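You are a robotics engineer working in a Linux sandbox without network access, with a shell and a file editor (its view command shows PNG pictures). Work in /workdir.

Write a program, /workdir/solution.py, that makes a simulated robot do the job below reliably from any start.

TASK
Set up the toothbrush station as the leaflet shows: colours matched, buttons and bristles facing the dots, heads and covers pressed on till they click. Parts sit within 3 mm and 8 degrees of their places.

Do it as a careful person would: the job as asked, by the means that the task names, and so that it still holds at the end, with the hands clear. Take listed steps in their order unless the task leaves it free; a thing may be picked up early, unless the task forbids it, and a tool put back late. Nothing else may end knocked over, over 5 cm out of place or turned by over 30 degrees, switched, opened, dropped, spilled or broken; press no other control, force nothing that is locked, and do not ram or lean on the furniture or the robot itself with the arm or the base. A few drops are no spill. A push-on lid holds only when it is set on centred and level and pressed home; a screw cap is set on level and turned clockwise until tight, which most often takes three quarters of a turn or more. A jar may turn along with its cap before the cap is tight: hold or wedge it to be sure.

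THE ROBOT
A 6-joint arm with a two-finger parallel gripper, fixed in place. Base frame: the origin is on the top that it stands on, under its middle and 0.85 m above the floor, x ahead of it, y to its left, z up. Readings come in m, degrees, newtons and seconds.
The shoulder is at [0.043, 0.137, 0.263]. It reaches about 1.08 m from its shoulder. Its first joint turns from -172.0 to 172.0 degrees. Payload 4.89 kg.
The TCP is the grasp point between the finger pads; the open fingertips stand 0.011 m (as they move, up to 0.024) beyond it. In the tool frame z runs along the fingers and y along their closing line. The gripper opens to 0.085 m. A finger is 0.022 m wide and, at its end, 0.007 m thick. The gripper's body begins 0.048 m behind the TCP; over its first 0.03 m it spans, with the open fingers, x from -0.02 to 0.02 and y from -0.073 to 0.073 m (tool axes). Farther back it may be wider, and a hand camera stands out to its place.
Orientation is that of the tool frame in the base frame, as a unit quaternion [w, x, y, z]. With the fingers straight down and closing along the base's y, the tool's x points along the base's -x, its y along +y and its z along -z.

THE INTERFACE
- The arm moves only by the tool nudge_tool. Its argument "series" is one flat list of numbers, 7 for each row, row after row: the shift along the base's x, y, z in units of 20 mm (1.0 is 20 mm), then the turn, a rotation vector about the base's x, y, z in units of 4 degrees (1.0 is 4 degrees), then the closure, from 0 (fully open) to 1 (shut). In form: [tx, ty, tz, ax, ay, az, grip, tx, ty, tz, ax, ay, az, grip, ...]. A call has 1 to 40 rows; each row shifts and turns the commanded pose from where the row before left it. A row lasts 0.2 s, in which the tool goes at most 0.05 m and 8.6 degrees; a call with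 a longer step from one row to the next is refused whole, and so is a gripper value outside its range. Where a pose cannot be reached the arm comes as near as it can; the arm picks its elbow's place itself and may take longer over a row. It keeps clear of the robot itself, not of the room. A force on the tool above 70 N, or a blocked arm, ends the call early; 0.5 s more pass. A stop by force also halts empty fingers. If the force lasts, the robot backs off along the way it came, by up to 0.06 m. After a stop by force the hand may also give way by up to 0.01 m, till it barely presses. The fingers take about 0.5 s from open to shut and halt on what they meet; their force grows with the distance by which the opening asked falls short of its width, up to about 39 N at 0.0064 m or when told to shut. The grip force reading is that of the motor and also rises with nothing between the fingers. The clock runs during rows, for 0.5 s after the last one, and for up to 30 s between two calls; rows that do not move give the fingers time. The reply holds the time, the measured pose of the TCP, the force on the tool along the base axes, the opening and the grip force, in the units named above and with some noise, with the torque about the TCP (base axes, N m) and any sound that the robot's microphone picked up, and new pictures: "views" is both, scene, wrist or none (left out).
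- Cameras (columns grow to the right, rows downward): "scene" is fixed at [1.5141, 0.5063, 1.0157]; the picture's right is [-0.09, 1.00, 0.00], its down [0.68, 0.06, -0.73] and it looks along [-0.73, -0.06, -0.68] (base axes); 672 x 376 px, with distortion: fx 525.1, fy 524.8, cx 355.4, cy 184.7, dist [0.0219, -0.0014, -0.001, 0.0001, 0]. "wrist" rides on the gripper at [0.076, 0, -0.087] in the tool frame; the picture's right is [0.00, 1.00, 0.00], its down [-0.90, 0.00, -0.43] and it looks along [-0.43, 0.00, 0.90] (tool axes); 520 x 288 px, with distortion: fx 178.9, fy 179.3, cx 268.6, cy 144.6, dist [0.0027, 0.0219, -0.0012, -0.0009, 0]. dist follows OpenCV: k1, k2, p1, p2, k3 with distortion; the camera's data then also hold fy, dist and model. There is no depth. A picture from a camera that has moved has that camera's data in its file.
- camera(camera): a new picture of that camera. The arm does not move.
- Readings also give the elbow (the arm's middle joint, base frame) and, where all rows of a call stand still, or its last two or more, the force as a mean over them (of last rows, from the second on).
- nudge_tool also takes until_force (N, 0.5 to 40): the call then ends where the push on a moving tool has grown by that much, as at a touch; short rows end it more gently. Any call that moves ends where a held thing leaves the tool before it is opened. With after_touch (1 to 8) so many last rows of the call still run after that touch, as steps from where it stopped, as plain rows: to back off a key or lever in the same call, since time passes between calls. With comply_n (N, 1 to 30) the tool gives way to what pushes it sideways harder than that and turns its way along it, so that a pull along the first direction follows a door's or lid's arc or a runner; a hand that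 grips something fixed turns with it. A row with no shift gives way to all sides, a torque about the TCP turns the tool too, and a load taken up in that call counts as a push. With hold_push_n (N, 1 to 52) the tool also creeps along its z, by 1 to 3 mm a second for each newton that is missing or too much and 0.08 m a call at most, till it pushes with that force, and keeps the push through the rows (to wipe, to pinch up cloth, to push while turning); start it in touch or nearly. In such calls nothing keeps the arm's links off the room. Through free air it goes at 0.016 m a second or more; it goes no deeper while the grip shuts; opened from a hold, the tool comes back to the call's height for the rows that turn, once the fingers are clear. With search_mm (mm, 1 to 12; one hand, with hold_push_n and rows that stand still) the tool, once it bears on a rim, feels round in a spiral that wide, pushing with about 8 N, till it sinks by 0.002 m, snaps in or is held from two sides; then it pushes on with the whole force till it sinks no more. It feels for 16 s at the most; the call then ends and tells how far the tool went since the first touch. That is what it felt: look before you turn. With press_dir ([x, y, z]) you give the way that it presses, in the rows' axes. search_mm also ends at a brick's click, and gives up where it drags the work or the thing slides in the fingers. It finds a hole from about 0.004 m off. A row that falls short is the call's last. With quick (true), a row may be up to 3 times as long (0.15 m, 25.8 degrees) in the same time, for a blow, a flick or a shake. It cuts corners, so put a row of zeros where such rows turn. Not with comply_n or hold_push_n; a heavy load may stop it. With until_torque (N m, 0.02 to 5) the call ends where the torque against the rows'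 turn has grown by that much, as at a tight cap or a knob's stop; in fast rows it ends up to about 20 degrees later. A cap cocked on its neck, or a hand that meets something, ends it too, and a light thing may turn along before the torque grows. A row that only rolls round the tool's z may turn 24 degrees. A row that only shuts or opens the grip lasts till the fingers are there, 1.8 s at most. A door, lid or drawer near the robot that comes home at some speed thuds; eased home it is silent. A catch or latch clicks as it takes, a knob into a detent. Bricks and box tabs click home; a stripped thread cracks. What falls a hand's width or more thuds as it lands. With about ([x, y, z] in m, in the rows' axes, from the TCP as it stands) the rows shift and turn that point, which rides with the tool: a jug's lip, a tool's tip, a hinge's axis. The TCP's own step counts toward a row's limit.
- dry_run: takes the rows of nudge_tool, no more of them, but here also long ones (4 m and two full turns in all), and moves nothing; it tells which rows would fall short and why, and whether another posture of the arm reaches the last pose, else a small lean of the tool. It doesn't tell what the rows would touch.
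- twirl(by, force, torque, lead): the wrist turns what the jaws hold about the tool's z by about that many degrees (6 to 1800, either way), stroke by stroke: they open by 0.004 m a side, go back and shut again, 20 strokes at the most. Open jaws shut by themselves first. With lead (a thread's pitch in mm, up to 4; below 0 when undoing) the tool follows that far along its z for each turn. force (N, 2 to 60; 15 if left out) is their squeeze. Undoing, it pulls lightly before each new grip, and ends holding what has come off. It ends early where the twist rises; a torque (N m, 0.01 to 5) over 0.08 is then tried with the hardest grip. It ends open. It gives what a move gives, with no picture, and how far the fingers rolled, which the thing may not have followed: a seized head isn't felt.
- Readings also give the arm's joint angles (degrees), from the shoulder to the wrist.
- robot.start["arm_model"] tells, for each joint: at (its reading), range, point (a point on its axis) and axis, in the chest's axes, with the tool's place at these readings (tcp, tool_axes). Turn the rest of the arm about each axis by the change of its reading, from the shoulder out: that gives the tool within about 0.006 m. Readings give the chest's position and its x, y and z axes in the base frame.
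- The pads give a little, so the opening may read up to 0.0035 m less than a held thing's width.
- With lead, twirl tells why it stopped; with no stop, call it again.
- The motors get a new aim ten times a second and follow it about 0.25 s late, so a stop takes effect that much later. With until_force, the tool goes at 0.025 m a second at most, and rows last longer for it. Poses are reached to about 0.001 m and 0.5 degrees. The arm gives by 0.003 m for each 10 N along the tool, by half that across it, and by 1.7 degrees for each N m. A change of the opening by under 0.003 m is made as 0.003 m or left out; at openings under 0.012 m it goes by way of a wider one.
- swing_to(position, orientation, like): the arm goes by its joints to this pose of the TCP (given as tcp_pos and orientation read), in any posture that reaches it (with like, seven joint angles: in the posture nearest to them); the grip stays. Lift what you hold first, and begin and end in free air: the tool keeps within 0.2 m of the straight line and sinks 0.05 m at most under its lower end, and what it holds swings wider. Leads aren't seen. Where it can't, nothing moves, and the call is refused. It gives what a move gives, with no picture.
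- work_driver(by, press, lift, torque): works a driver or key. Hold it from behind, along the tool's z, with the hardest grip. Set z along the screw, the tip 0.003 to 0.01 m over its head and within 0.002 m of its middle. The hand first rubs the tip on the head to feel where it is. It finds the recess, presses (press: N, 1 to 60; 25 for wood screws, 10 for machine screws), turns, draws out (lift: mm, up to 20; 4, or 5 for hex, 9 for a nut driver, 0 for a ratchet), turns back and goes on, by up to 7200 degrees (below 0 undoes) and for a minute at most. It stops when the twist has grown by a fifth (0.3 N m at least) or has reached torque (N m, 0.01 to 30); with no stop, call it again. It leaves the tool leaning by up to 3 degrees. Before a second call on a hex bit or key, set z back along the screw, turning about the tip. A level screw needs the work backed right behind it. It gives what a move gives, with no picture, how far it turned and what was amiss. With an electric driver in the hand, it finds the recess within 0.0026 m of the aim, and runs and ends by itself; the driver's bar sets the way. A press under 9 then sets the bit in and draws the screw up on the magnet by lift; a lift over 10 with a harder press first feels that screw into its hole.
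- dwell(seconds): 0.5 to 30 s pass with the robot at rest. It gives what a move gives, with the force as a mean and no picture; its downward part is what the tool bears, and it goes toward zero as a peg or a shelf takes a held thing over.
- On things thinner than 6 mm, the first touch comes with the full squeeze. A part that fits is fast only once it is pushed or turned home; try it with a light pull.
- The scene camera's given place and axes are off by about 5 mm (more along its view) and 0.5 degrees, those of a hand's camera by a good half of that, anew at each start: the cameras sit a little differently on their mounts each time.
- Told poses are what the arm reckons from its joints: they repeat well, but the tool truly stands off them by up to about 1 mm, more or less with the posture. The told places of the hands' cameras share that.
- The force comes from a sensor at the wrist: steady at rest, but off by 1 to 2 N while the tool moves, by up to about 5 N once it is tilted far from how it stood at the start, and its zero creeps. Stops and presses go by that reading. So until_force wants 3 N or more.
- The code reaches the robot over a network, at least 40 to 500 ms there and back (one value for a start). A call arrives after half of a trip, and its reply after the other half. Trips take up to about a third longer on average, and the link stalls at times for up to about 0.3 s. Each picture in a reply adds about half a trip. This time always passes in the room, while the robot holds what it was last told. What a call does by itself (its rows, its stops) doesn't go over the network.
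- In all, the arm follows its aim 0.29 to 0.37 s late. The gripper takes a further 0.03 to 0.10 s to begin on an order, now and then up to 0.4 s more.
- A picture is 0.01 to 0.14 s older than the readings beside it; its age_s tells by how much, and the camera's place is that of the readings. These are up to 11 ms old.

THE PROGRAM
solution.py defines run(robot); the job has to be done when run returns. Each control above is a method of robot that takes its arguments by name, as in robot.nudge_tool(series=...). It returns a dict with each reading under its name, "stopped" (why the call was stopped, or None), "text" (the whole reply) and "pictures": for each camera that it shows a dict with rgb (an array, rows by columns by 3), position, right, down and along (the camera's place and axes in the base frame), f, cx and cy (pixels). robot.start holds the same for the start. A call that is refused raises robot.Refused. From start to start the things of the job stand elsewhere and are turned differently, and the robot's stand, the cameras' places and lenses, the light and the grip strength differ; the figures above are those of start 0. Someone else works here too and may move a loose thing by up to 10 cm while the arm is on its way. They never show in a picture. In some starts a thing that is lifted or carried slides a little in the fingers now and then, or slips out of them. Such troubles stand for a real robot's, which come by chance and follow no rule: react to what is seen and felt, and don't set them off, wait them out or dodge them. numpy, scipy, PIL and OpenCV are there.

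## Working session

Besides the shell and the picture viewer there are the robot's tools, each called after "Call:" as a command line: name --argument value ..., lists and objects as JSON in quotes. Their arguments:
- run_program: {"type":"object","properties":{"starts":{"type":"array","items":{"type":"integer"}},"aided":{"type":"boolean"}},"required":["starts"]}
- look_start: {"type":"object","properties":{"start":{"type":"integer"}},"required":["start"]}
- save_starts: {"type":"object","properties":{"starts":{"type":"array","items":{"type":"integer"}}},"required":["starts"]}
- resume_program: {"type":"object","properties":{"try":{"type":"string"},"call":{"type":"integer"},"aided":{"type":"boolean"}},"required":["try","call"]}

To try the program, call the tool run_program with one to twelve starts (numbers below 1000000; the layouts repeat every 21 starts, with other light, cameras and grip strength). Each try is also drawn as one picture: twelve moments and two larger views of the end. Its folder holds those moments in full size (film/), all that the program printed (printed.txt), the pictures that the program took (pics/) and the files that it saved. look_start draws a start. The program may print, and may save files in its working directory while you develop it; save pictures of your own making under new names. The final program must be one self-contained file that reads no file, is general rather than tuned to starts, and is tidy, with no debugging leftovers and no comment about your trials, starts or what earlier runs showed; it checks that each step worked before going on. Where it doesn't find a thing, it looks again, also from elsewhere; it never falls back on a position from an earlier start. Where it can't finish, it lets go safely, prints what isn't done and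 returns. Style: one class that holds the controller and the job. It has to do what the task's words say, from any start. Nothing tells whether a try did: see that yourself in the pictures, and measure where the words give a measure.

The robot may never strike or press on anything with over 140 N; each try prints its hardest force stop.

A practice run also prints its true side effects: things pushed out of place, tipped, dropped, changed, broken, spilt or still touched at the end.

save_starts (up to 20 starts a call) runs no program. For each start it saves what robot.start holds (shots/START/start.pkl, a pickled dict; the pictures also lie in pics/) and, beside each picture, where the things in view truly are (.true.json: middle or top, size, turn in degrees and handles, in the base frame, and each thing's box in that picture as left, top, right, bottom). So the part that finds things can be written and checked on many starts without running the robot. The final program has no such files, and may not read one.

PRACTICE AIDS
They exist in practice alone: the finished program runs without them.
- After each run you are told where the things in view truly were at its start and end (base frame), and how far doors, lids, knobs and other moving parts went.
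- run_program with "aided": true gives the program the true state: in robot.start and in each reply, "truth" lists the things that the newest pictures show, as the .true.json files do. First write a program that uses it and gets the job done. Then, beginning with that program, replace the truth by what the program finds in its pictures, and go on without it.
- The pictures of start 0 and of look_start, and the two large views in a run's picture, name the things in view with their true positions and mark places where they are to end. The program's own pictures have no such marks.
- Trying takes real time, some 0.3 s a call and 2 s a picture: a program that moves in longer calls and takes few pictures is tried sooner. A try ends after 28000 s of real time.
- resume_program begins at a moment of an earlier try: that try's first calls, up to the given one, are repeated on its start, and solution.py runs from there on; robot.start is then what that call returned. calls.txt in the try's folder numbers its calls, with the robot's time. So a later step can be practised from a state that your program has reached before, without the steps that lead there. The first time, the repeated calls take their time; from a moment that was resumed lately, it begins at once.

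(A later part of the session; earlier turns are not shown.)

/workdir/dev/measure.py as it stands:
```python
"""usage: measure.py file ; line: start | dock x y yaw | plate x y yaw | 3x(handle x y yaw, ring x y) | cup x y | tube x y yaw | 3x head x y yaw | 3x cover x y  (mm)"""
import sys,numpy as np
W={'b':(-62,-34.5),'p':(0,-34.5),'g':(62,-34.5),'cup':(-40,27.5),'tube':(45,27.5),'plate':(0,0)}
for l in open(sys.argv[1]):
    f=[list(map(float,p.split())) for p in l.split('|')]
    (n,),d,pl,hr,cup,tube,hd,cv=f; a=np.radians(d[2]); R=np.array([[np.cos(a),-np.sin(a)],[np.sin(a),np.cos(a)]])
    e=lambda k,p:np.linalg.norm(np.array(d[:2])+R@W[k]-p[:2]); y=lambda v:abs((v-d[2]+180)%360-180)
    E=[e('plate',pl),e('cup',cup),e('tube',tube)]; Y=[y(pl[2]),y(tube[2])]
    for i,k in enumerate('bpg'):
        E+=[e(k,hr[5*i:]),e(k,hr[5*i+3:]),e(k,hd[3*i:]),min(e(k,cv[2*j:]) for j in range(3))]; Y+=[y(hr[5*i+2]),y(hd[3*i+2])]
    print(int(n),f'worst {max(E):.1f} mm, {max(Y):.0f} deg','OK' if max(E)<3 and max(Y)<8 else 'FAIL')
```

Call:
run_program --starts '[147,149,150,152,153,155,157,159,160,163,164,166]'

```text
start 147: the program ran to its end; ended at 1248 s after 535 calls; force stops 0; side effects: none; picture: runs/028_start147/film.png
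truly, at the start (base frame, m): toothbrush dock middle [0.495, 0.452, 0.024], turned 54.0 degrees; bamboo deck plate middle [0.721, 0.605, 0.021], turned 45.0 degrees; blue toothbrush handle middle [0.255, 0.282, 0.076], turned 49.0 degrees; blue name ring middle [0.391, 0.256, 0.01], turned 49.0 degrees; pink toothbrush handle middle [0.301, 0.335, 0.076], turned 49.0 degrees; pink name ring middle [0.299, 0.15, 0.01], turned 49.0 degrees; green toothbrush handle middle [0.209, 0.229, 0.076], turned 49.0 degrees; green name ring middle [0.345, 0.203, 0.01], turned 49.0 degrees; white rinsing cup middle [0.766, 0.768, 0.049], turned 45.0 degrees; toothpaste tube with the red cap middle [0.839, 0.699, 0.068], turned 45.0 degrees; blue brush head middle [0.254, 0.189, 0.038], turned 49.0 degrees; clear head cover middle [0.592, 0.631, 0.03], turned 45.0 degrees; pink brush head middle [0.3, 0.242, 0.038], turned 49.0 degrees; clear head cover middle [0.627, 0.667, 0.03], turned 45.0 degrees; green brush head middle [0.346, 0.295, 0.038], turned 49.0 degrees; clear head cover middle [0.663, 0.702, 0.03], turned 45.0 degrees
truly, at the end (base frame, m): toothbrush dock middle [0.495, 0.452, 0.024], turned 54.0 degrees; bamboo deck plate middle [0.495, 0.452, 0.037], turned 54.0 degrees; blue toothbrush handle middle [0.486, 0.381, 0.084], turned 55.0 degrees; blue name ring middle [0.486, 0.38, 0.13], turned 74.0 degrees; pink toothbrush handle middle [0.523, 0.431, 0.084], turned 56.0 degrees; pink name ring middle [0.523, 0.431, 0.13], turned 62.0 degrees; green toothbrush handle middle [0.558, 0.481, 0.084], turned 55.0 degrees; green name ring middle [0.558, 0.481, 0.13], turned 60.0 degrees; white rinsing cup middle [0.449, 0.436, 0.057], turned 73.0 degrees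; toothpaste tube with the red cap middle [0.499, 0.505, 0.076], turned 53.0 degrees; blue brush head middle [0.486, 0.38, 0.166], turned 54.0 degrees; clear head cover middle [0.523, 0.431, 0.182], turned 49.0 degrees; pink brush head middle [0.524, 0.431, 0.166], turned 56.0 degrees; clear head cover middle [0.558, 0.482, 0.182], turned 35.0 degrees; green brush head middle [0.559, 0.481, 0.166], turned 54.0 degrees; clear head cover middle [0.486, 0.381, 0.182], turned 38.0 degrees
The toothbrush station is set up.

start 149: the program ran to its end; ended at 2043 s after 920 calls; force stops 0; side effects: none; picture: runs/028_start149/film.png
truly, at the start (base frame, m): toothbrush dock middle [0.691, -0.073, 0.024], turned -161.0 degrees; bamboo deck plate middle [0.942, -0.064, 0.021], turned -2.0 degrees; blue toothbrush handle middle [0.398, 0.019, 0.076], turned 1.0 degrees; blue name ring middle [0.47, -0.1, 0.01], turned 1.0 degrees; pink toothbrush handle middle [0.468, 0.02, 0.076], turned 1.0 degrees; pink name ring middle [0.33, -0.102, 0.01], turned 1.0 degrees; green toothbrush handle middle [0.328, 0.018, 0.076], turned 1.0 degrees; green name ring middle [0.4, -0.101, 0.01], turned 1.0 degrees; white rinsing cup middle [1.092, 0.015, 0.049], turned -2.0 degrees; toothpaste tube with the red cap middle [1.092, -0.085, 0.068], turned -2.0 degrees; blue brush head middle [0.329, -0.042, 0.038], turned 1.0 degrees; clear head cover middle [0.855, 0.043, 0.019], turned -91.0 degrees; pink brush head middle [0.399, -0.041, 0.038], turned 1.0 degrees; clear head cover middle [1.017, 0.047, 0.019], turned 171.0 degrees; green brush head middle [0.469, -0.04, 0.038], turned 1.0 degrees; clear head cover middle [0.973, 0.045, 0.03], turned -2.0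 degrees
truly, at the end (base frame, m): toothbrush dock middle [0.691, -0.073, 0.024], turned -161.0 degrees; bamboo deck plate middle [0.692, -0.073, 0.037], turned -161.0 degrees; blue toothbrush handle middle [0.739, -0.021, 0.084], turned -160.0 degrees; blue name ring middle [0.739, -0.021, 0.13], turned 25.0 degrees; pink toothbrush handle middle [0.68, -0.041, 0.084], turned -161.0 degrees; pink name ring middle [0.681, -0.041, 0.13], turned -3.0 degrees; green toothbrush handle middle [0.622, -0.061, 0.084], turned -161.0 degrees; green name ring middle [0.622, -0.06, 0.13], turned 58.0 degrees; white rinsing cup middle [0.739, -0.086, 0.057], turned 8.0 degrees; toothpaste tube with the red cap middle [0.657, -0.114, 0.076], turned -160.0 degrees; blue brush head middle [0.739, -0.021, 0.166], turned -161.0 degrees; clear head cover middle [0.681, -0.041, 0.182], turned -6.0 degrees; pink brush head middle [0.68, -0.041, 0.166], turned -160.0 degrees; clear head cover middle [0.622, -0.061, 0.182], turned 156.0 degrees; green brush head middle [0.622, -0.06, 0.166], turned -161.0 degrees; clear head cover middle [0.739, -0.021, 0.182], turned -153.0 degrees
Setback: the tube does not go into its place
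The toothbrush station is set up.

start 150: the program ran to its end; ended at 1585 s after 700 calls; force stops 0; side effects: none; picture: runs/028_start150/film.png
truly, at the start (base frame, m): toothbrush dock middle [0.464, 0.427, 0.024], turned 34.0 degrees; bamboo deck plate middle [0.682, 0.579, 0.021], turned 48.0 degrees; blue toothbrush handle middle [0.26, 0.279, 0.076], turned 45.0 degrees; blue name ring middle [0.394, 0.243, 0.01], turned 45.0 degrees; pink toothbrush handle middle [0.309, 0.328, 0.076], turned 45.0 degrees; pink name ring middle [0.295, 0.145, 0.01], turned 45.0 degrees; green toothbrush handle middle [0.21, 0.23, 0.076], turned 45.0 degrees; green name ring middle [0.344, 0.194, 0.01], turned 45.0 degrees; white rinsing cup middle [0.717, 0.744, 0.049], turned 48.0 degrees; toothpaste tube with the red cap middle [0.585, 0.628, 0.068], turned 83.0 degrees; blue brush head middle [0.253, 0.187, 0.038], turned 45.0 degrees; clear head cover middle [0.546, 0.587, 0.019], turned -56.0 degrees; pink brush head middle [0.302, 0.236, 0.038], turned 45.0 degrees; clear head cover middle [0.62, 0.676, 0.019], turned 96.0 degrees; green brush head middle [0.352, 0.286, 0.038], turned 45.0 degrees; clear head cover middle [0.621, 0.757, 0.013], turned 40.0 degrees
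truly, at the end (base frame, m): toothbrush dock middle [0.464, 0.427, 0.024], turned 34.0 degrees; bamboo deck plate middle [0.463, 0.428, 0.037], turned 34.0 degrees; blue toothbrush handle middle [0.432, 0.363, 0.084], turned 36.0 degrees; blue name ring middle [0.432, 0.363, 0.13], turned 121.0 degrees; pink toothbrush handle middle [0.484, 0.398, 0.084], turned 36.0 degrees; pink name ring middle [0.483, 0.398, 0.13], turned 76.0 degrees; green toothbrush handle middle [0.534, 0.433, 0.084], turned 34.0 degrees; green name ring middle [0.534, 0.433, 0.13], turned 2.0 degrees; white rinsing cup middle [0.415, 0.429, 0.057], turned 19.0 degrees; toothpaste tube with the red cap middle [0.484, 0.475, 0.076], turned 35.0 degrees; blue brush head middle [0.432, 0.362, 0.166], turned 36.0 degrees; clear head cover middle [0.432, 0.363, 0.182], turned -33.0 degrees; pink brush head middle [0.484, 0.398, 0.166], turned 35.0 degrees; clear head cover middle [0.534, 0.434, 0.182], turned -77.0 degrees; green brush head middle [0.534, 0.433, 0.166], turned 35.0 degrees; clear head cover middle [0.484, 0.398, 0.182], turned 25.0 degrees
The toothbrush station is set up.

start 152: the program ran to its end; ended at 1509 s after 601 calls; force stops 0; side effects: none; picture: runs/028_start152/film.png
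truly, at the start (base frame, m): toothbrush dock middle [0.457, -0.538, 0.024], turned -55.0 degrees; bamboo deck plate middle [0.623, -0.703, 0.021], turned -45.0 degrees; blue toothbrush handle middle [0.317, -0.285, 0.076], turned -42.0 degrees; blue name ring middle [0.29, -0.421, 0.01], turned -42.0 degrees; pink toothbrush handle middle [0.37, -0.331, 0.076], turned -42.0 degrees; pink name ring middle [0.185, -0.328, 0.01], turned -42.0 degrees; green toothbrush handle middle [0.265, -0.238, 0.076], turned -42.0 degrees; green name ring middle [0.238, -0.375, 0.01], turned -42.0 degrees; white rinsing cup middle [0.786, -0.748, 0.049], turned -45.0 degrees; toothpaste tube with the red cap middle [0.718, -0.821, 0.068], turned -45.0 degrees; blue brush head middle [0.225, -0.283, 0.038], turned -42.0 degrees; clear head cover middle [0.649, -0.574, 0.03], turned -45.0 degrees; pink brush head middle [0.277, -0.33, 0.038], turned -42.0 degrees; clear head cover middle [0.744, -0.694, 0.019], turned -122.0 degrees; green brush head middle [0.33, -0.376, 0.038], turned -42.0 degrees; clear head cover middle [0.708, -0.624, 0.019], turned 126.0 degrees
truly, at the end (base frame, m): toothbrush dock middle [0.457, -0.538, 0.024], turned -55.0 degrees; bamboo deck plate middle [0.457, -0.538, 0.037], turned -55.0 degrees; blue toothbrush handle middle [0.393, -0.508, 0.084], turned -54.0 degrees; blue name ring middle [0.393, -0.507, 0.13], turned -20.0 degrees; pink toothbrush handle middle [0.428, -0.558, 0.084], turned -54.0 degrees; pink name ring middle [0.428, -0.558, 0.13], turned -21.0 degrees; green toothbrush handle middle [0.464, -0.609, 0.084], turned -55.0 degrees; green name ring middle [0.465, -0.609, 0.13], turned -21.0 degrees; white rinsing cup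 middle [0.457, -0.49, 0.057], turned -7.0 degrees; toothpaste tube with the red cap middle [0.505, -0.559, 0.076], turned -52.0 degrees; blue brush head middle [0.393, -0.508, 0.166], turned -55.0 degrees; clear head cover middle [0.393, -0.508, 0.182], turned -46.0 degrees; pink brush head middle [0.428, -0.558, 0.166], turned -55.0 degrees; clear head cover middle [0.464, -0.61, 0.182], turned -175.0 degrees; green brush head middle [0.464, -0.61, 0.166], turned -55.0 degrees; clear head cover middle [0.428, -0.558, 0.182], turned 59.0 degrees
Setback: the second cover is no longer where it was
Setback: the pink handle slipped out
The toothbrush station is set up.

start 153: the program ran to its end; ended at 1339 s after 590 calls; force stops 0; side effects: none; picture: runs/028_start153/film.png
truly, at the start (base frame, m): toothbrush dock middle [0.665, -0.05, 0.024], turned -134.0 degrees; bamboo deck plate middle [0.925, -0.064, 0.021], turned 0.0 degrees; blue toothbrush handle middle [0.406, 0.028, 0.076], turned 0.0 degrees; blue name ring middle [0.476, -0.092, 0.01], turned 0.0 degrees; pink toothbrush handle middle [0.476, 0.028, 0.076], turned 0.0 degrees; pink name ring middle [0.336, -0.093, 0.01], turned 0.0 degrees; green toothbrush handle middle [0.336, 0.027, 0.076], turned 0.0 degrees; green name ring middle [0.406, -0.092, 0.01], turned 0.0 degrees; white rinsing cup middle [1.071, 0.021, 0.049], turned 0.0 degrees; toothpaste tube with the red cap middle [1.075, -0.079, 0.068], turned 0.0 degrees; blue brush head middle [0.336, -0.033, 0.038], turned 0.0 degrees; clear head cover middle [0.851, 0.045, 0.03], turned 0.0 degrees; pink brush head middle [0.406, -0.033, 0.038], turned 0.0 degrees; clear head cover middle [1.107, 0.095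, 0.013], turned 177.0 degrees; green brush head middle [0.476, -0.032, 0.038], turned 0.0 degrees; clear head cover middle [0.948, 0.103, 0.013], turned 91.0 degrees
truly, at the end (base frame, m): toothbrush dock middle [0.666, -0.05, 0.024], turned -134.0 degrees; bamboo deck plate middle [0.666, -0.05, 0.037], turned -134.0 degrees; blue toothbrush handle middle [0.684, 0.019, 0.084], turned -133.0 degrees; blue name ring middle [0.684, 0.019, 0.13], turned 32.0 degrees; pink toothbrush handle middle [0.641, -0.026, 0.084], turned -136.0 degrees; pink name ring middle [0.641, -0.026, 0.13], turned 12.0 degrees; green toothbrush handle middle [0.599, -0.071, 0.084], turned -133.0 degrees; green name ring middle [0.599, -0.071, 0.13], turned 10.0 degrees; white rinsing cup middle [0.714, -0.04, 0.057], turned 16.0 degrees; toothpaste tube with the red cap middle [0.656, -0.101, 0.076], turned -133.0 degrees; blue brush head middle [0.684, 0.019, 0.166], turned -134.0 degrees; clear head cover middle [0.641, -0.026, 0.182], turned -10.0 degrees; pink brush head middle [0.641, -0.026, 0.166], turned -135.0 degrees; clear head cover middle [0.599, -0.071, 0.182], turned -63.0 degrees; green brush head middle [0.598, -0.071, 0.166], turned -134.0 degrees; clear head cover middle [0.684, 0.019, 0.182], turned -121.0 degrees
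The toothbrush station is set up.

start 155: the program ran to its end; ended at 1401 s after 585 calls; force stops 0; side effects: none; picture: runs/028_start155/film.png
truly, at the start (base frame, m): toothbrush dock middle [0.707, -0.05, 0.024], turned -89.0 degrees; bamboo deck plate middle [0.946, -0.069, 0.021], turned 1.0 degrees; blue toothbrush handle middle [0.401, 0.014, 0.076], turned -4.0 degrees; blue name ring middle [0.462, -0.111, 0.01], turned -4.0 degrees; pink toothbrush handle middle [0.471, 0.009, 0.076], turned -4.0 degrees; pink name ring middle [0.323, -0.101, 0.01], turned -4.0 degrees; green toothbrush handle middle [0.331, 0.019, 0.076], turned -4.0 degrees; green name ring middle [0.392, -0.106, 0.01], turned -4.0 degrees; white rinsing cup middle [1.104, 0.006, 0.049], turned 176.0 degrees; toothpaste tube with the red cap middle [1.096, -0.084, 0.068], turned 1.0 degrees; blue brush head middle [0.327, -0.041, 0.038], turned -4.0 degrees; clear head cover middle [0.871, 0.04, 0.03], turned 1.0 degrees; pink brush head middle [0.397, -0.046, 0.038], turned -4.0 degrees; clear head cover middle [1.034, 0.094, 0.013], turned -179.0 degrees; green brush head middle [0.467, -0.051, 0.038], turned -4.0 degrees; clear head cover middle [0.971, 0.041, 0.03], turned 1.0 degrees
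truly, at the end (base frame, m): toothbrush dock middle [0.707, -0.05, 0.024], turned -89.0 degrees; bamboo deck plate middle [0.707, -0.051, 0.037], turned -89.0 degrees; blue toothbrush handle middle [0.672, 0.011, 0.084], turned -88.0 degrees; blue name ring middle [0.672, 0.011, 0.13], turned 6.0 degrees; pink toothbrush handle middle [0.672, -0.051, 0.084], turned -90.0 degrees; pink name ring middle [0.672, -0.051, 0.13], turned -6.0 degrees; green toothbrush handle middle [0.674, -0.112, 0.084], turned -89.0 degrees; green name ring middle [0.674, -0.112, 0.13], turned 23.0 degrees; white rinsing cup middle [0.733, -0.01, 0.057], turned -152.0 degrees; toothpaste tube with the red cap middle [0.735, -0.095, 0.076], turned -87.0 degrees; blue brush head middle [0.671, 0.011, 0.166], turned -90.0 degrees; clear head cover middle [0.674, -0.112, 0.182], turned -10.0 degrees; pink brush head middle [0.671, -0.051, 0.166], turned -91.0 degrees; clear head cover middle [0.672, 0.011, 0.182], turned -115.0 degrees; green brush head middle [0.674, -0.112, 0.166], turned -88.0 degrees; clear head cover middle [0.672, -0.051, 0.182], turned -6.0 degrees
The toothbrush station is set up.

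start 157: the program ran to its end; ended at 1708 s after 644 calls; force stops 0; side effects: none; picture: runs/028_start157/film.png
truly, at the start (base frame, m): toothbrush dock middle [0.66, -0.046, 0.024], turned 136.0 degrees; bamboo deck plate middle [0.915, -0.068, 0.021], turned -4.0 degrees; blue toothbrush handle middle [0.402, 0.023, 0.076], turned -6.0 degrees; blue name ring middle [0.459, -0.104, 0.01], turned -6.0 degrees; pink toothbrush handle middle [0.472, 0.015, 0.076], turned -6.0 degrees; pink name ring middle [0.32, -0.088, 0.01], turned -6.0 degrees; green toothbrush handle middle [0.333, 0.031, 0.076], turned -6.0 degrees; green name ring middle [0.389, -0.096, 0.01], turned -6.0 degrees; white rinsing cup middle [1.068, 0.004, 0.049], turned -4.0 degrees; toothpaste tube with the red cap middle [1.063, -0.096, 0.068], turned -4.0 degrees; blue brush head middle [0.326, -0.029, 0.038], turned -6.0 degrees; clear head cover middle [0.85, 0.046, 0.03], turned -4.0 degrees; pink brush head middle [0.396, -0.037, 0.038], turned -6.0 degrees; clear head cover middle [0.922, 0.038, 0.019], turned 173.0 degrees; green brush head middle [0.465, -0.045, 0.038], turned -6.0 degrees; clear head cover middle [0.975, 0.042, 0.019], turned 161.0 degrees
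truly, at the end (base frame, m): toothbrush dock middle [0.66, -0.046, 0.024], turned 136.0 degrees; bamboo deck plate middle [0.66, -0.046, 0.037], turned 135.0 degrees; blue toothbrush handle middle [0.729, -0.065, 0.084], turned 135.0 degrees; blue name ring middle [0.729, -0.064, 0.13], turned 6.0 degrees; pink toothbrush handle middle [0.683, -0.021, 0.084], turned 131.0 degrees; pink name ring middle [0.683, -0.021, 0.13], turned 5.0 degrees; green toothbrush handle middle [0.639, 0.022, 0.084], turned 137.0 degrees; green name ring middle [0.639, 0.022, 0.13], turned 16.0 degrees; white rinsing cup middle [0.67, -0.094, 0.057], turned 11.0 degrees; toothpaste tube with the red cap middle [0.609, -0.034, 0.076], turned 139.0 degrees; blue brush head middle [0.729, -0.064, 0.166], turned 137.0 degrees; clear head cover middle [0.729, -0.065, 0.182], turned -3.0 degrees; pink brush head middle [0.684, -0.021, 0.166], turned 134.0 degrees; clear head cover middle [0.639, 0.022, 0.182], turned -77.0 degrees; green brush head middle [0.64, 0.022, 0.166], turned 136.0 degrees; clear head cover middle [0.683, -0.021, 0.182], turned -119.0 degrees
Setback: the blue handle slipped out
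The toothbrush station is set up.

start 159: the program ran to its end; ended at 1242 s after 568 calls; force stops 0; side effects: none; picture: runs/028_start159/film.png
truly, at the start (base frame, m): toothbrush dock middle [0.685, 0.003, 0.024], turned -109.0 degrees; bamboo deck plate middle [0.939, -0.027, 0.021], turned -1.0 degrees; blue toothbrush handle middle [0.408, 0.081, 0.076], turned 2.0 degrees; blue name ring middle [0.482, -0.036, 0.01], turned 2.0 degrees; pink toothbrush handle middle [0.478, 0.083, 0.076], turned 2.0 degrees; pink name ring middle [0.343, -0.042, 0.01], turned 2.0 degrees; green toothbrush handle middle [0.338, 0.078, 0.076], turned 2.0 degrees; green name ring middle [0.413, -0.039, 0.01], turned 2.0 degrees; white rinsing cup middle [1.087, 0.054, 0.049], turned -1.0 degrees; toothpaste tube with the red cap middle [1.089, -0.046, 0.068], turned -1.0 degrees; blue brush head middle [0.34, 0.018, 0.038], turned 2.0 degrees; clear head cover middle [0.868, 0.083, 0.03], turned -1.0 degrees; pink brush head middle [0.41, 0.02, 0.038], turned 2.0 degrees; clear head cover middle [1.102, 0.157, 0.013], turned 94.0 degrees; green brush head middle [0.48, 0.023, 0.038], turned 2.0 degrees; clear head cover middle [0.968, 0.082, 0.03], turned -1.0 degrees
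truly, at the end (base frame, m): toothbrush dock middle [0.685, 0.003, 0.024], turned -109.0 degrees; bamboo deck plate middle [0.685, 0.003, 0.037], turned -109.0 degrees; blue toothbrush handle middle [0.673, 0.073, 0.084], turned -106.0 degrees; blue name ring middle [0.673, 0.073, 0.13], turned 14.0 degrees; pink toothbrush handle middle [0.653, 0.014, 0.084], turned -107.0 degrees; pink name ring middle [0.653, 0.014, 0.13], turned 14.0 degrees; green toothbrush handle middle [0.632, -0.044, 0.084], turned -109.0 degrees; green name ring middle [0.632, -0.044, 0.13], turned 10.0 degrees; white rinsing cup middle [0.724, 0.033, 0.057], turned 26.0 degrees; toothpaste tube with the red cap middle [0.697, -0.049, 0.076], turned -109.0 degrees; blue brush head middle [0.673, 0.073, 0.166], turned -108.0 degrees; clear head cover middle [0.632, -0.044, 0.182], turned -11.0 degrees; pink brush head middle [0.653, 0.014, 0.166], turned -109.0 degrees; clear head cover middle [0.673, 0.073, 0.182], turned 63.0 degrees; green brush head middle [0.632, -0.044, 0.166], turned -110.0 degrees; clear head cover middle [0.653, 0.014, 0.182], turned 1.0 degrees
The toothbrush station is set up.

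start 160: the program ran to its end; ended at 1661 s after 737 calls; force stops 0; side effects: none; picture: runs/028_start160/film.png
truly, at the start (base frame, m): toothbrush dock middle [0.675, -0.019, 0.024], turned 14.0 degrees; bamboo deck plate middle [0.928, -0.08, 0.021], turned 1.0 degrees; blue toothbrush handle middle [0.399, 0.016, 0.076], turned -3.0 degrees; blue name ring middle [0.461, -0.108, 0.01], turned -3.0 degrees; pink toothbrush handle middle [0.469, 0.012, 0.076], turned -3.0 degrees; pink name ring middle [0.322, -0.099, 0.01], turned -3.0 degrees; green toothbrush handle middle [0.329, 0.021, 0.076], turned -3.0 degrees; green name ring middle [0.392, -0.103, 0.01], turned -3.0 degrees; white rinsing cup middle [1.074, 0.006, 0.049], turned 1.0 degrees; toothpaste tube with the red cap middle [1.083, -0.128, 0.068], turned 112.0 degrees; blue brush head middle [0.325, -0.04, 0.038], turned -3.0 degrees; clear head cover middle [0.855, 0.031, 0.019], turned -86.0 degrees; pink brush head middle [0.395, -0.044, 0.038], turned -3.0 degrees; clear head cover middle [1.013, 0.016, 0.019], turned -66.0 degrees; green brush head middle [0.465, -0.048, 0.038], turned -3.0 degrees; clear head cover middle [0.913, 0.034, 0.019], turned 56.0 degrees
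truly, at the end (base frame, m): toothbrush dock middle [0.675, -0.019, 0.024], turned 14.0 degrees; bamboo deck plate middle [0.676, -0.018, 0.037], turned 14.0 degrees; blue toothbrush handle middle [0.624, -0.068, 0.084], turned 14.0 degrees; blue name ring middle [0.625, -0.068, 0.13], turned 8.0 degrees; pink toothbrush handle middle [0.685, -0.052, 0.084], turned 15.0 degrees; pink name ring middle [0.685, -0.052, 0.13], turned 9.0 degrees; green toothbrush handle middle [0.745, -0.037, 0.084], turned 15.0 degrees; green name ring middle [0.745, -0.037, 0.13], turned 29.0 degrees; white rinsing cup middle [0.63, -0.002, 0.057], turned 39.0 degrees; toothpaste tube with the red cap middle [0.712, 0.019, 0.076], turned 14.0 degrees; blue brush head middle [0.624, -0.068, 0.166], turned 15.0 degrees; clear head cover middle [0.745, -0.037, 0.182], turned -82.0 degrees; pink brush head middle [0.685, -0.053, 0.166], turned 15.0 degrees; clear head cover middle [0.624, -0.068, 0.182], turned -60.0 degrees; green brush head middle [0.745, -0.038, 0.166], turned 15.0 degrees; clear head cover middle [0.685, -0.052, 0.182], turned -86.0 degrees
Setback: the hand met something on its way to the second cover
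The toothbrush station is set up.

start 163: the program ran to its end; ended at 1319 s after 543 calls; force stops 0; side effects: none; picture: runs/028_start163/film.png
truly, at the start (base frame, m): toothbrush dock middle [0.639, -0.053, 0.024], turned 105.0 degrees; bamboo deck plate middle [0.955, -0.063, 0.021], turned 1.0 degrees; blue toothbrush handle middle [0.418, 0.02, 0.076], turned 2.0 degrees; blue name ring middle [0.492, -0.097, 0.01], turned 2.0 degrees; pink toothbrush handle middle [0.488, 0.023, 0.076], turned 2.0 degrees; pink name ring middle [0.352, -0.102, 0.01], turned 2.0 degrees; green toothbrush handle middle [0.348, 0.018, 0.076], turned 2.0 degrees; green name ring middle [0.422, -0.099, 0.01], turned 2.0 degrees; white rinsing cup middle [1.116, 0.022, 0.049], turned -58.0 degrees; toothpaste tube with the red cap middle [1.106, -0.076, 0.068], turned 1.0 degrees; blue brush head middle [0.35, -0.042, 0.038], turned 2.0 degrees; clear head cover middle [0.88, 0.045, 0.03], turned 1.0 degrees; pink brush head middle [0.42, -0.04, 0.038], turned 2.0 degrees; clear head cover middle [0.93, 0.046, 0.03], turned 1.0 degrees; green brush head middle [0.49, -0.037, 0.038], turned 2.0 degrees; clear head cover middle [0.98, 0.047, 0.03], turned 1.0 degrees
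truly, at the end (base frame, m): toothbrush dock middle [0.711, -0.057, 0.024], turned 104.0 degrees; bamboo deck plate middle [0.711, -0.057, 0.037], turned 104.0 degrees; blue toothbrush handle middle [0.759, -0.109, 0.084], turned 105.0 degrees; blue name ring middle [0.76, -0.109, 0.13], turned 17.0 degrees; pink toothbrush handle middle [0.745, -0.049, 0.084], turned 105.0 degrees; pink name ring middle [0.745, -0.049, 0.13], turned 16.0 degrees; green toothbrush handle middle [0.73, 0.011, 0.084], turned 105.0 degrees; green name ring middle [0.73, 0.011, 0.13], turned 30.0 degrees; white rinsing cup middle [0.695, -0.103, 0.057], turned -66.0 degrees; toothpaste tube with the red cap middle [0.673, -0.02, 0.076], turned 105.0 degrees; blue brush head middle [0.76, -0.109, 0.166], turned 105.0 degrees; clear head cover middle [0.745, -0.049, 0.182], turned -7.0 degrees; pink brush head middle [0.746, -0.049, 0.166], turned 105.0 degrees; clear head cover middle [0.73, 0.011, 0.182], turned -8.0 degrees; green brush head middle [0.73, 0.011, 0.166], turned 105.0 degrees; clear head cover middle [0.759, -0.109, 0.182], turned 2.0 degrees
The toothbrush station is set up.

start 164: the program ran to its end; ended at 1459 s after 620 calls; force stops 0; side effects: none; picture: runs/028_start164/film.png
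truly, at the start (base frame, m): toothbrush dock middle [0.476, 0.407, 0.024], turned 49.0 degrees; bamboo deck plate middle [0.692, 0.592, 0.021], turned 47.0 degrees; blue toothbrush handle middle [0.264, 0.282, 0.076], turned 43.0 degrees; blue name ring middle [0.396, 0.241, 0.01], turned 43.0 degrees; pink toothbrush handle middle [0.315, 0.33, 0.076], turned 43.0 degrees; pink name ring middle [0.293, 0.146, 0.01], turned 43.0 degrees; green toothbrush handle middle [0.212, 0.235, 0.076], turned 43.0 degrees; green name ring middle [0.345, 0.194, 0.01], turned 43.0 degrees; white rinsing cup middle [0.729, 0.756, 0.049], turned 47.0 degrees; toothpaste tube with the red cap middle [0.805, 0.691, 0.068], turned 47.0 degrees; blue brush head middle [0.253, 0.19, 0.038], turned 43.0 degrees; clear head cover middle [0.562, 0.612, 0.03], turned 47.0 degrees; pink brush head middle [0.305, 0.238, 0.038], turned 43.0 degrees; clear head cover middle [0.67, 0.712, 0.019], turned 63.0 degrees; green brush head middle [0.356, 0.285, 0.038], turned 43.0 degrees; clear head cover middle [0.629, 0.685, 0.03], turned 47.0 degrees
truly, at the end (base frame, m): toothbrush dock middle [0.476, 0.407, 0.024], turned 49.0 degrees; bamboo deck plate middle [0.476, 0.408, 0.037], turned 48.0 degrees; blue toothbrush handle middle [0.461, 0.339, 0.084], turned 50.0 degrees; blue name ring middle [0.461, 0.339, 0.13], turned 63.0 degrees; pink toothbrush handle middle [0.502, 0.385, 0.084], turned 50.0 degrees; pink name ring middle [0.502, 0.385, 0.13], turned 41.0 degrees; green toothbrush handle middle [0.543, 0.432, 0.084], turned 46.0 degrees; green name ring middle [0.543, 0.432, 0.13], turned 52.0 degrees; white rinsing cup middle [0.429, 0.396, 0.057], turned 84.0 degrees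; toothpaste tube with the red cap middle [0.485, 0.46, 0.076], turned 50.0 degrees; blue brush head middle [0.461, 0.338, 0.166], turned 49.0 degrees; clear head cover middle [0.502, 0.385, 0.182], turned 155.0 degrees; pink brush head middle [0.502, 0.385, 0.166], turned 49.0 degrees; clear head cover middle [0.542, 0.432, 0.182], turned 5.0 degrees; green brush head middle [0.543, 0.432, 0.166], turned 47.0 degrees; clear head cover middle [0.461, 0.339, 0.182], turned 35.0 degrees
The toothbrush station is set up.

start 166: the program ran to its end; ended at 1237 s after 580 calls; force stops 0; side effects: none; picture: runs/028_start166/film.png
truly, at the start (base frame, m): toothbrush dock middle [0.664, -0.05, 0.024], turned -63.0 degrees; bamboo deck plate middle [0.956, -0.077, 0.021], turned 1.0 degrees; blue toothbrush handle middle [0.402, 0.017, 0.076], turned -2.0 degrees; blue name ring middle [0.468, -0.105, 0.01], turned -2.0 degrees; pink toothbrush handle middle [0.472, 0.014, 0.076], turned -2.0 degrees; pink name ring middle [0.328, -0.101, 0.01], turned -2.0 degrees; green toothbrush handle middle [0.332, 0.019, 0.076], turned -2.0 degrees; green name ring middle [0.398, -0.103, 0.01], turned -2.0 degrees; white rinsing cup middle [1.101, 0.011, 0.049], turned 1.0 degrees; toothpaste tube with the red cap middle [1.087, -0.062, 0.068], turned 98.0 degrees; blue brush head middle [0.33, -0.041, 0.038], turned -2.0 degrees; clear head cover middle [0.881, 0.031, 0.03], turned 1.0 degrees; pink brush head middle [0.4, -0.044, 0.038], turned -2.0 degrees; clear head cover middle [0.931, 0.032, 0.03], turned 1.0 degrees; green brush head middle [0.47, -0.046, 0.038], turned -2.0 degrees; clear head cover middle [0.981, 0.033, 0.03], turned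 1.0 degrees
truly, at the end (base frame, m): toothbrush dock middle [0.664, -0.05, 0.024], turned -63.0 degrees; bamboo deck plate middle [0.665, -0.05, 0.037], turned -63.0 degrees; blue toothbrush handle middle [0.606, -0.01, 0.084], turned -62.0 degrees; blue name ring middle [0.606, -0.01, 0.13], turned 40.0 degrees; pink toothbrush handle middle [0.634, -0.066, 0.084], turned -63.0 degrees; pink name ring middle [0.634, -0.065, 0.13], turned 1.0 degrees; green toothbrush handle middle [0.662, -0.12, 0.084], turned -62.0 degrees; green name ring middle [0.662, -0.12, 0.13], turned 55.0 degrees; white rinsing cup middle [0.671, -0.001, 0.057], turned 10.0 degrees; toothpaste tube with the red cap middle [0.709, -0.078, 0.076], turned -63.0 degrees; blue brush head middle [0.606, -0.01, 0.166], turned -63.0 degrees; clear head cover middle [0.634, -0.066, 0.182], turned -9.0 degrees; pink brush head middle [0.633, -0.066, 0.166], turned -64.0 degrees; clear head cover middle [0.662, -0.12, 0.182], turned -9.0 degrees; green brush head middle [0.661, -0.121, 0.166], turned -64.0 degrees; clear head cover middle [0.606, -0.01, 0.182], turned -2.0 degrees
The toothbrush station is set up.
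```

```bash
cd /workdir; cmp solution.py tmp/final_v2.py && echo same; cat > tmp/r28.txt <<'EOF'
147|495 452 54|495 452 54|486 381 55 486 380 523 431 56 523 431 558 481 55 558 481|449 436|499 505 53|486 380 54 524 431 56 559 481 54|523 431 558 482 486 381
149|691 -73 -161|692 -73 -161|739 -21 -160 739 -21 680 -41 -161 681 -41 622 -61 -161 622 -60|739 -86|657 -114 -160|739 -21 -161 680 -41 -160 622 -60 -161|681 -41 622 -61 739 -21
150|464 427 34|463 428 34|432 363 36 432 363 484 398 36 483 398 534 433 34 534 433|415 429|484 475 35|432 362 36 484 398 35 534 433 35|432 363 534 434 484 398
152|457 -538 -55|457 -538 -55|393 -508 -54 393 -507 428 -558 -54 428 -558 464 -609 -55 465 -609|457 -490|505 -559 -52|393 -508 -55 428 -558 -55 464 -610 -55|393 -508 464 -610 428 -558
153|666 -50 -134|666 -50 -134|684 19 -133 684 19 641 -26 -136 641 -26 599 -71 -133 599 -71|714 -40|656 -101 -133|684 19 -134 641 -26 -135 598 -71 -134|641 -26 599 -71 684 19
155|707 -50 -89|707 -51 -89|672 11 -88 672 11 672 -51 -90 672 -51 674 -112 -89 674 -112|733 -10|735 -95 -87|671 11 -90 671 -51 -91 674 -112 -88|674 -112 672 11 672 -51
157|660 -46 136|660 -46 135|729 -65 135 729 -64 683 -21 131 683 -21 639 22 137 639 22|670 -94|609 -34 139|729 -64 137 684 -21 134 640 22 136|729 -65 639 22 683 -21
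159|685 3 -109|685 3 -109|673 73 -106 673 73 653 14 -107 653 14 632 -44 -109 632 -44|724 33|697 -49 -109|673 73 -108 653 14 -109 632 -44 -110|632 -44 673 73 653 14
160|675 -19 14|676 -18 14|624 -68 14 625 -68 685 -52 15 685 -52 745 -37 15 745 -37|630 -2|712 19 14|624 -68 15 685 -53 15 745 -38 15|745 -37 624 -68 685 -52
163|711 -57 104|711 -57 104|759 -109 105 760 -109 745 -49 105 745 -49 730 11 105 730 11|695 -103|673 -20 105|760 -109 105 746 -49 105 730 11 105|745 -49 730 11 759 -109
164|476 407 49|476 408 48|461 339 50 461 339 502 385 50 502 385 543 432 46 543 432|429 396|485 460 50|461 338 49 502 385 49 543 432 47|502 385 542 432 461 339
166|664 -50 -63|665 -50 -63|606 -10 -62 606 -10 634 -66 -63 634 -65 662 -120 -62 662 -120|671 -1|709 -78 -63|606 -10 -63 633 -66 -64 661 -121 -64|634 -66 662 -120 606 -10
EOF
python dev/measure.py tmp/r28.txt
```

```text
same
147 worst 1.6 mm, 2 deg OK
149 worst 1.4 mm, 1 deg OK
150 worst 1.9 mm, 2 deg OK
152 worst 1.5 mm, 3 deg OK
153 worst 1.6 mm, 2 deg OK
155 worst 1.6 mm, 2 deg OK
157 worst 1.0 mm, 5 deg OK
159 worst 1.1 mm, 3 deg OK
160 worst 1.9 mm, 1 deg OK
163 worst 1.6 mm, 1 deg OK
164 worst 1.5 mm, 3 deg OK
166 worst 1.1 mm, 1 deg OK
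```

View /workdir/runs/028_start149/film.png

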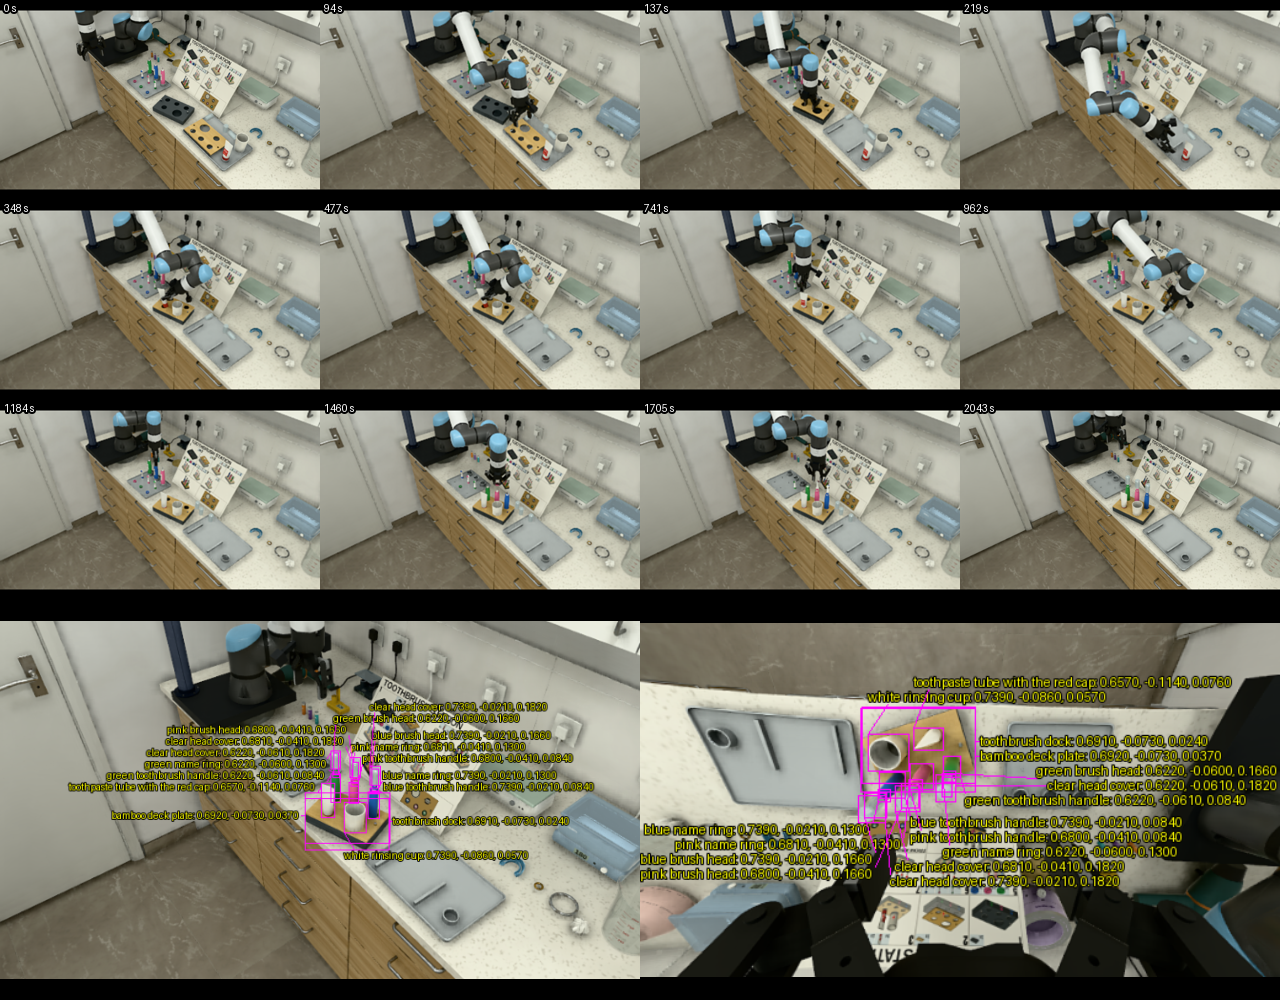

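```bash
cd /workdir; cmp solution.py tmp/final_v2.py && echo same
```

```text
same
```

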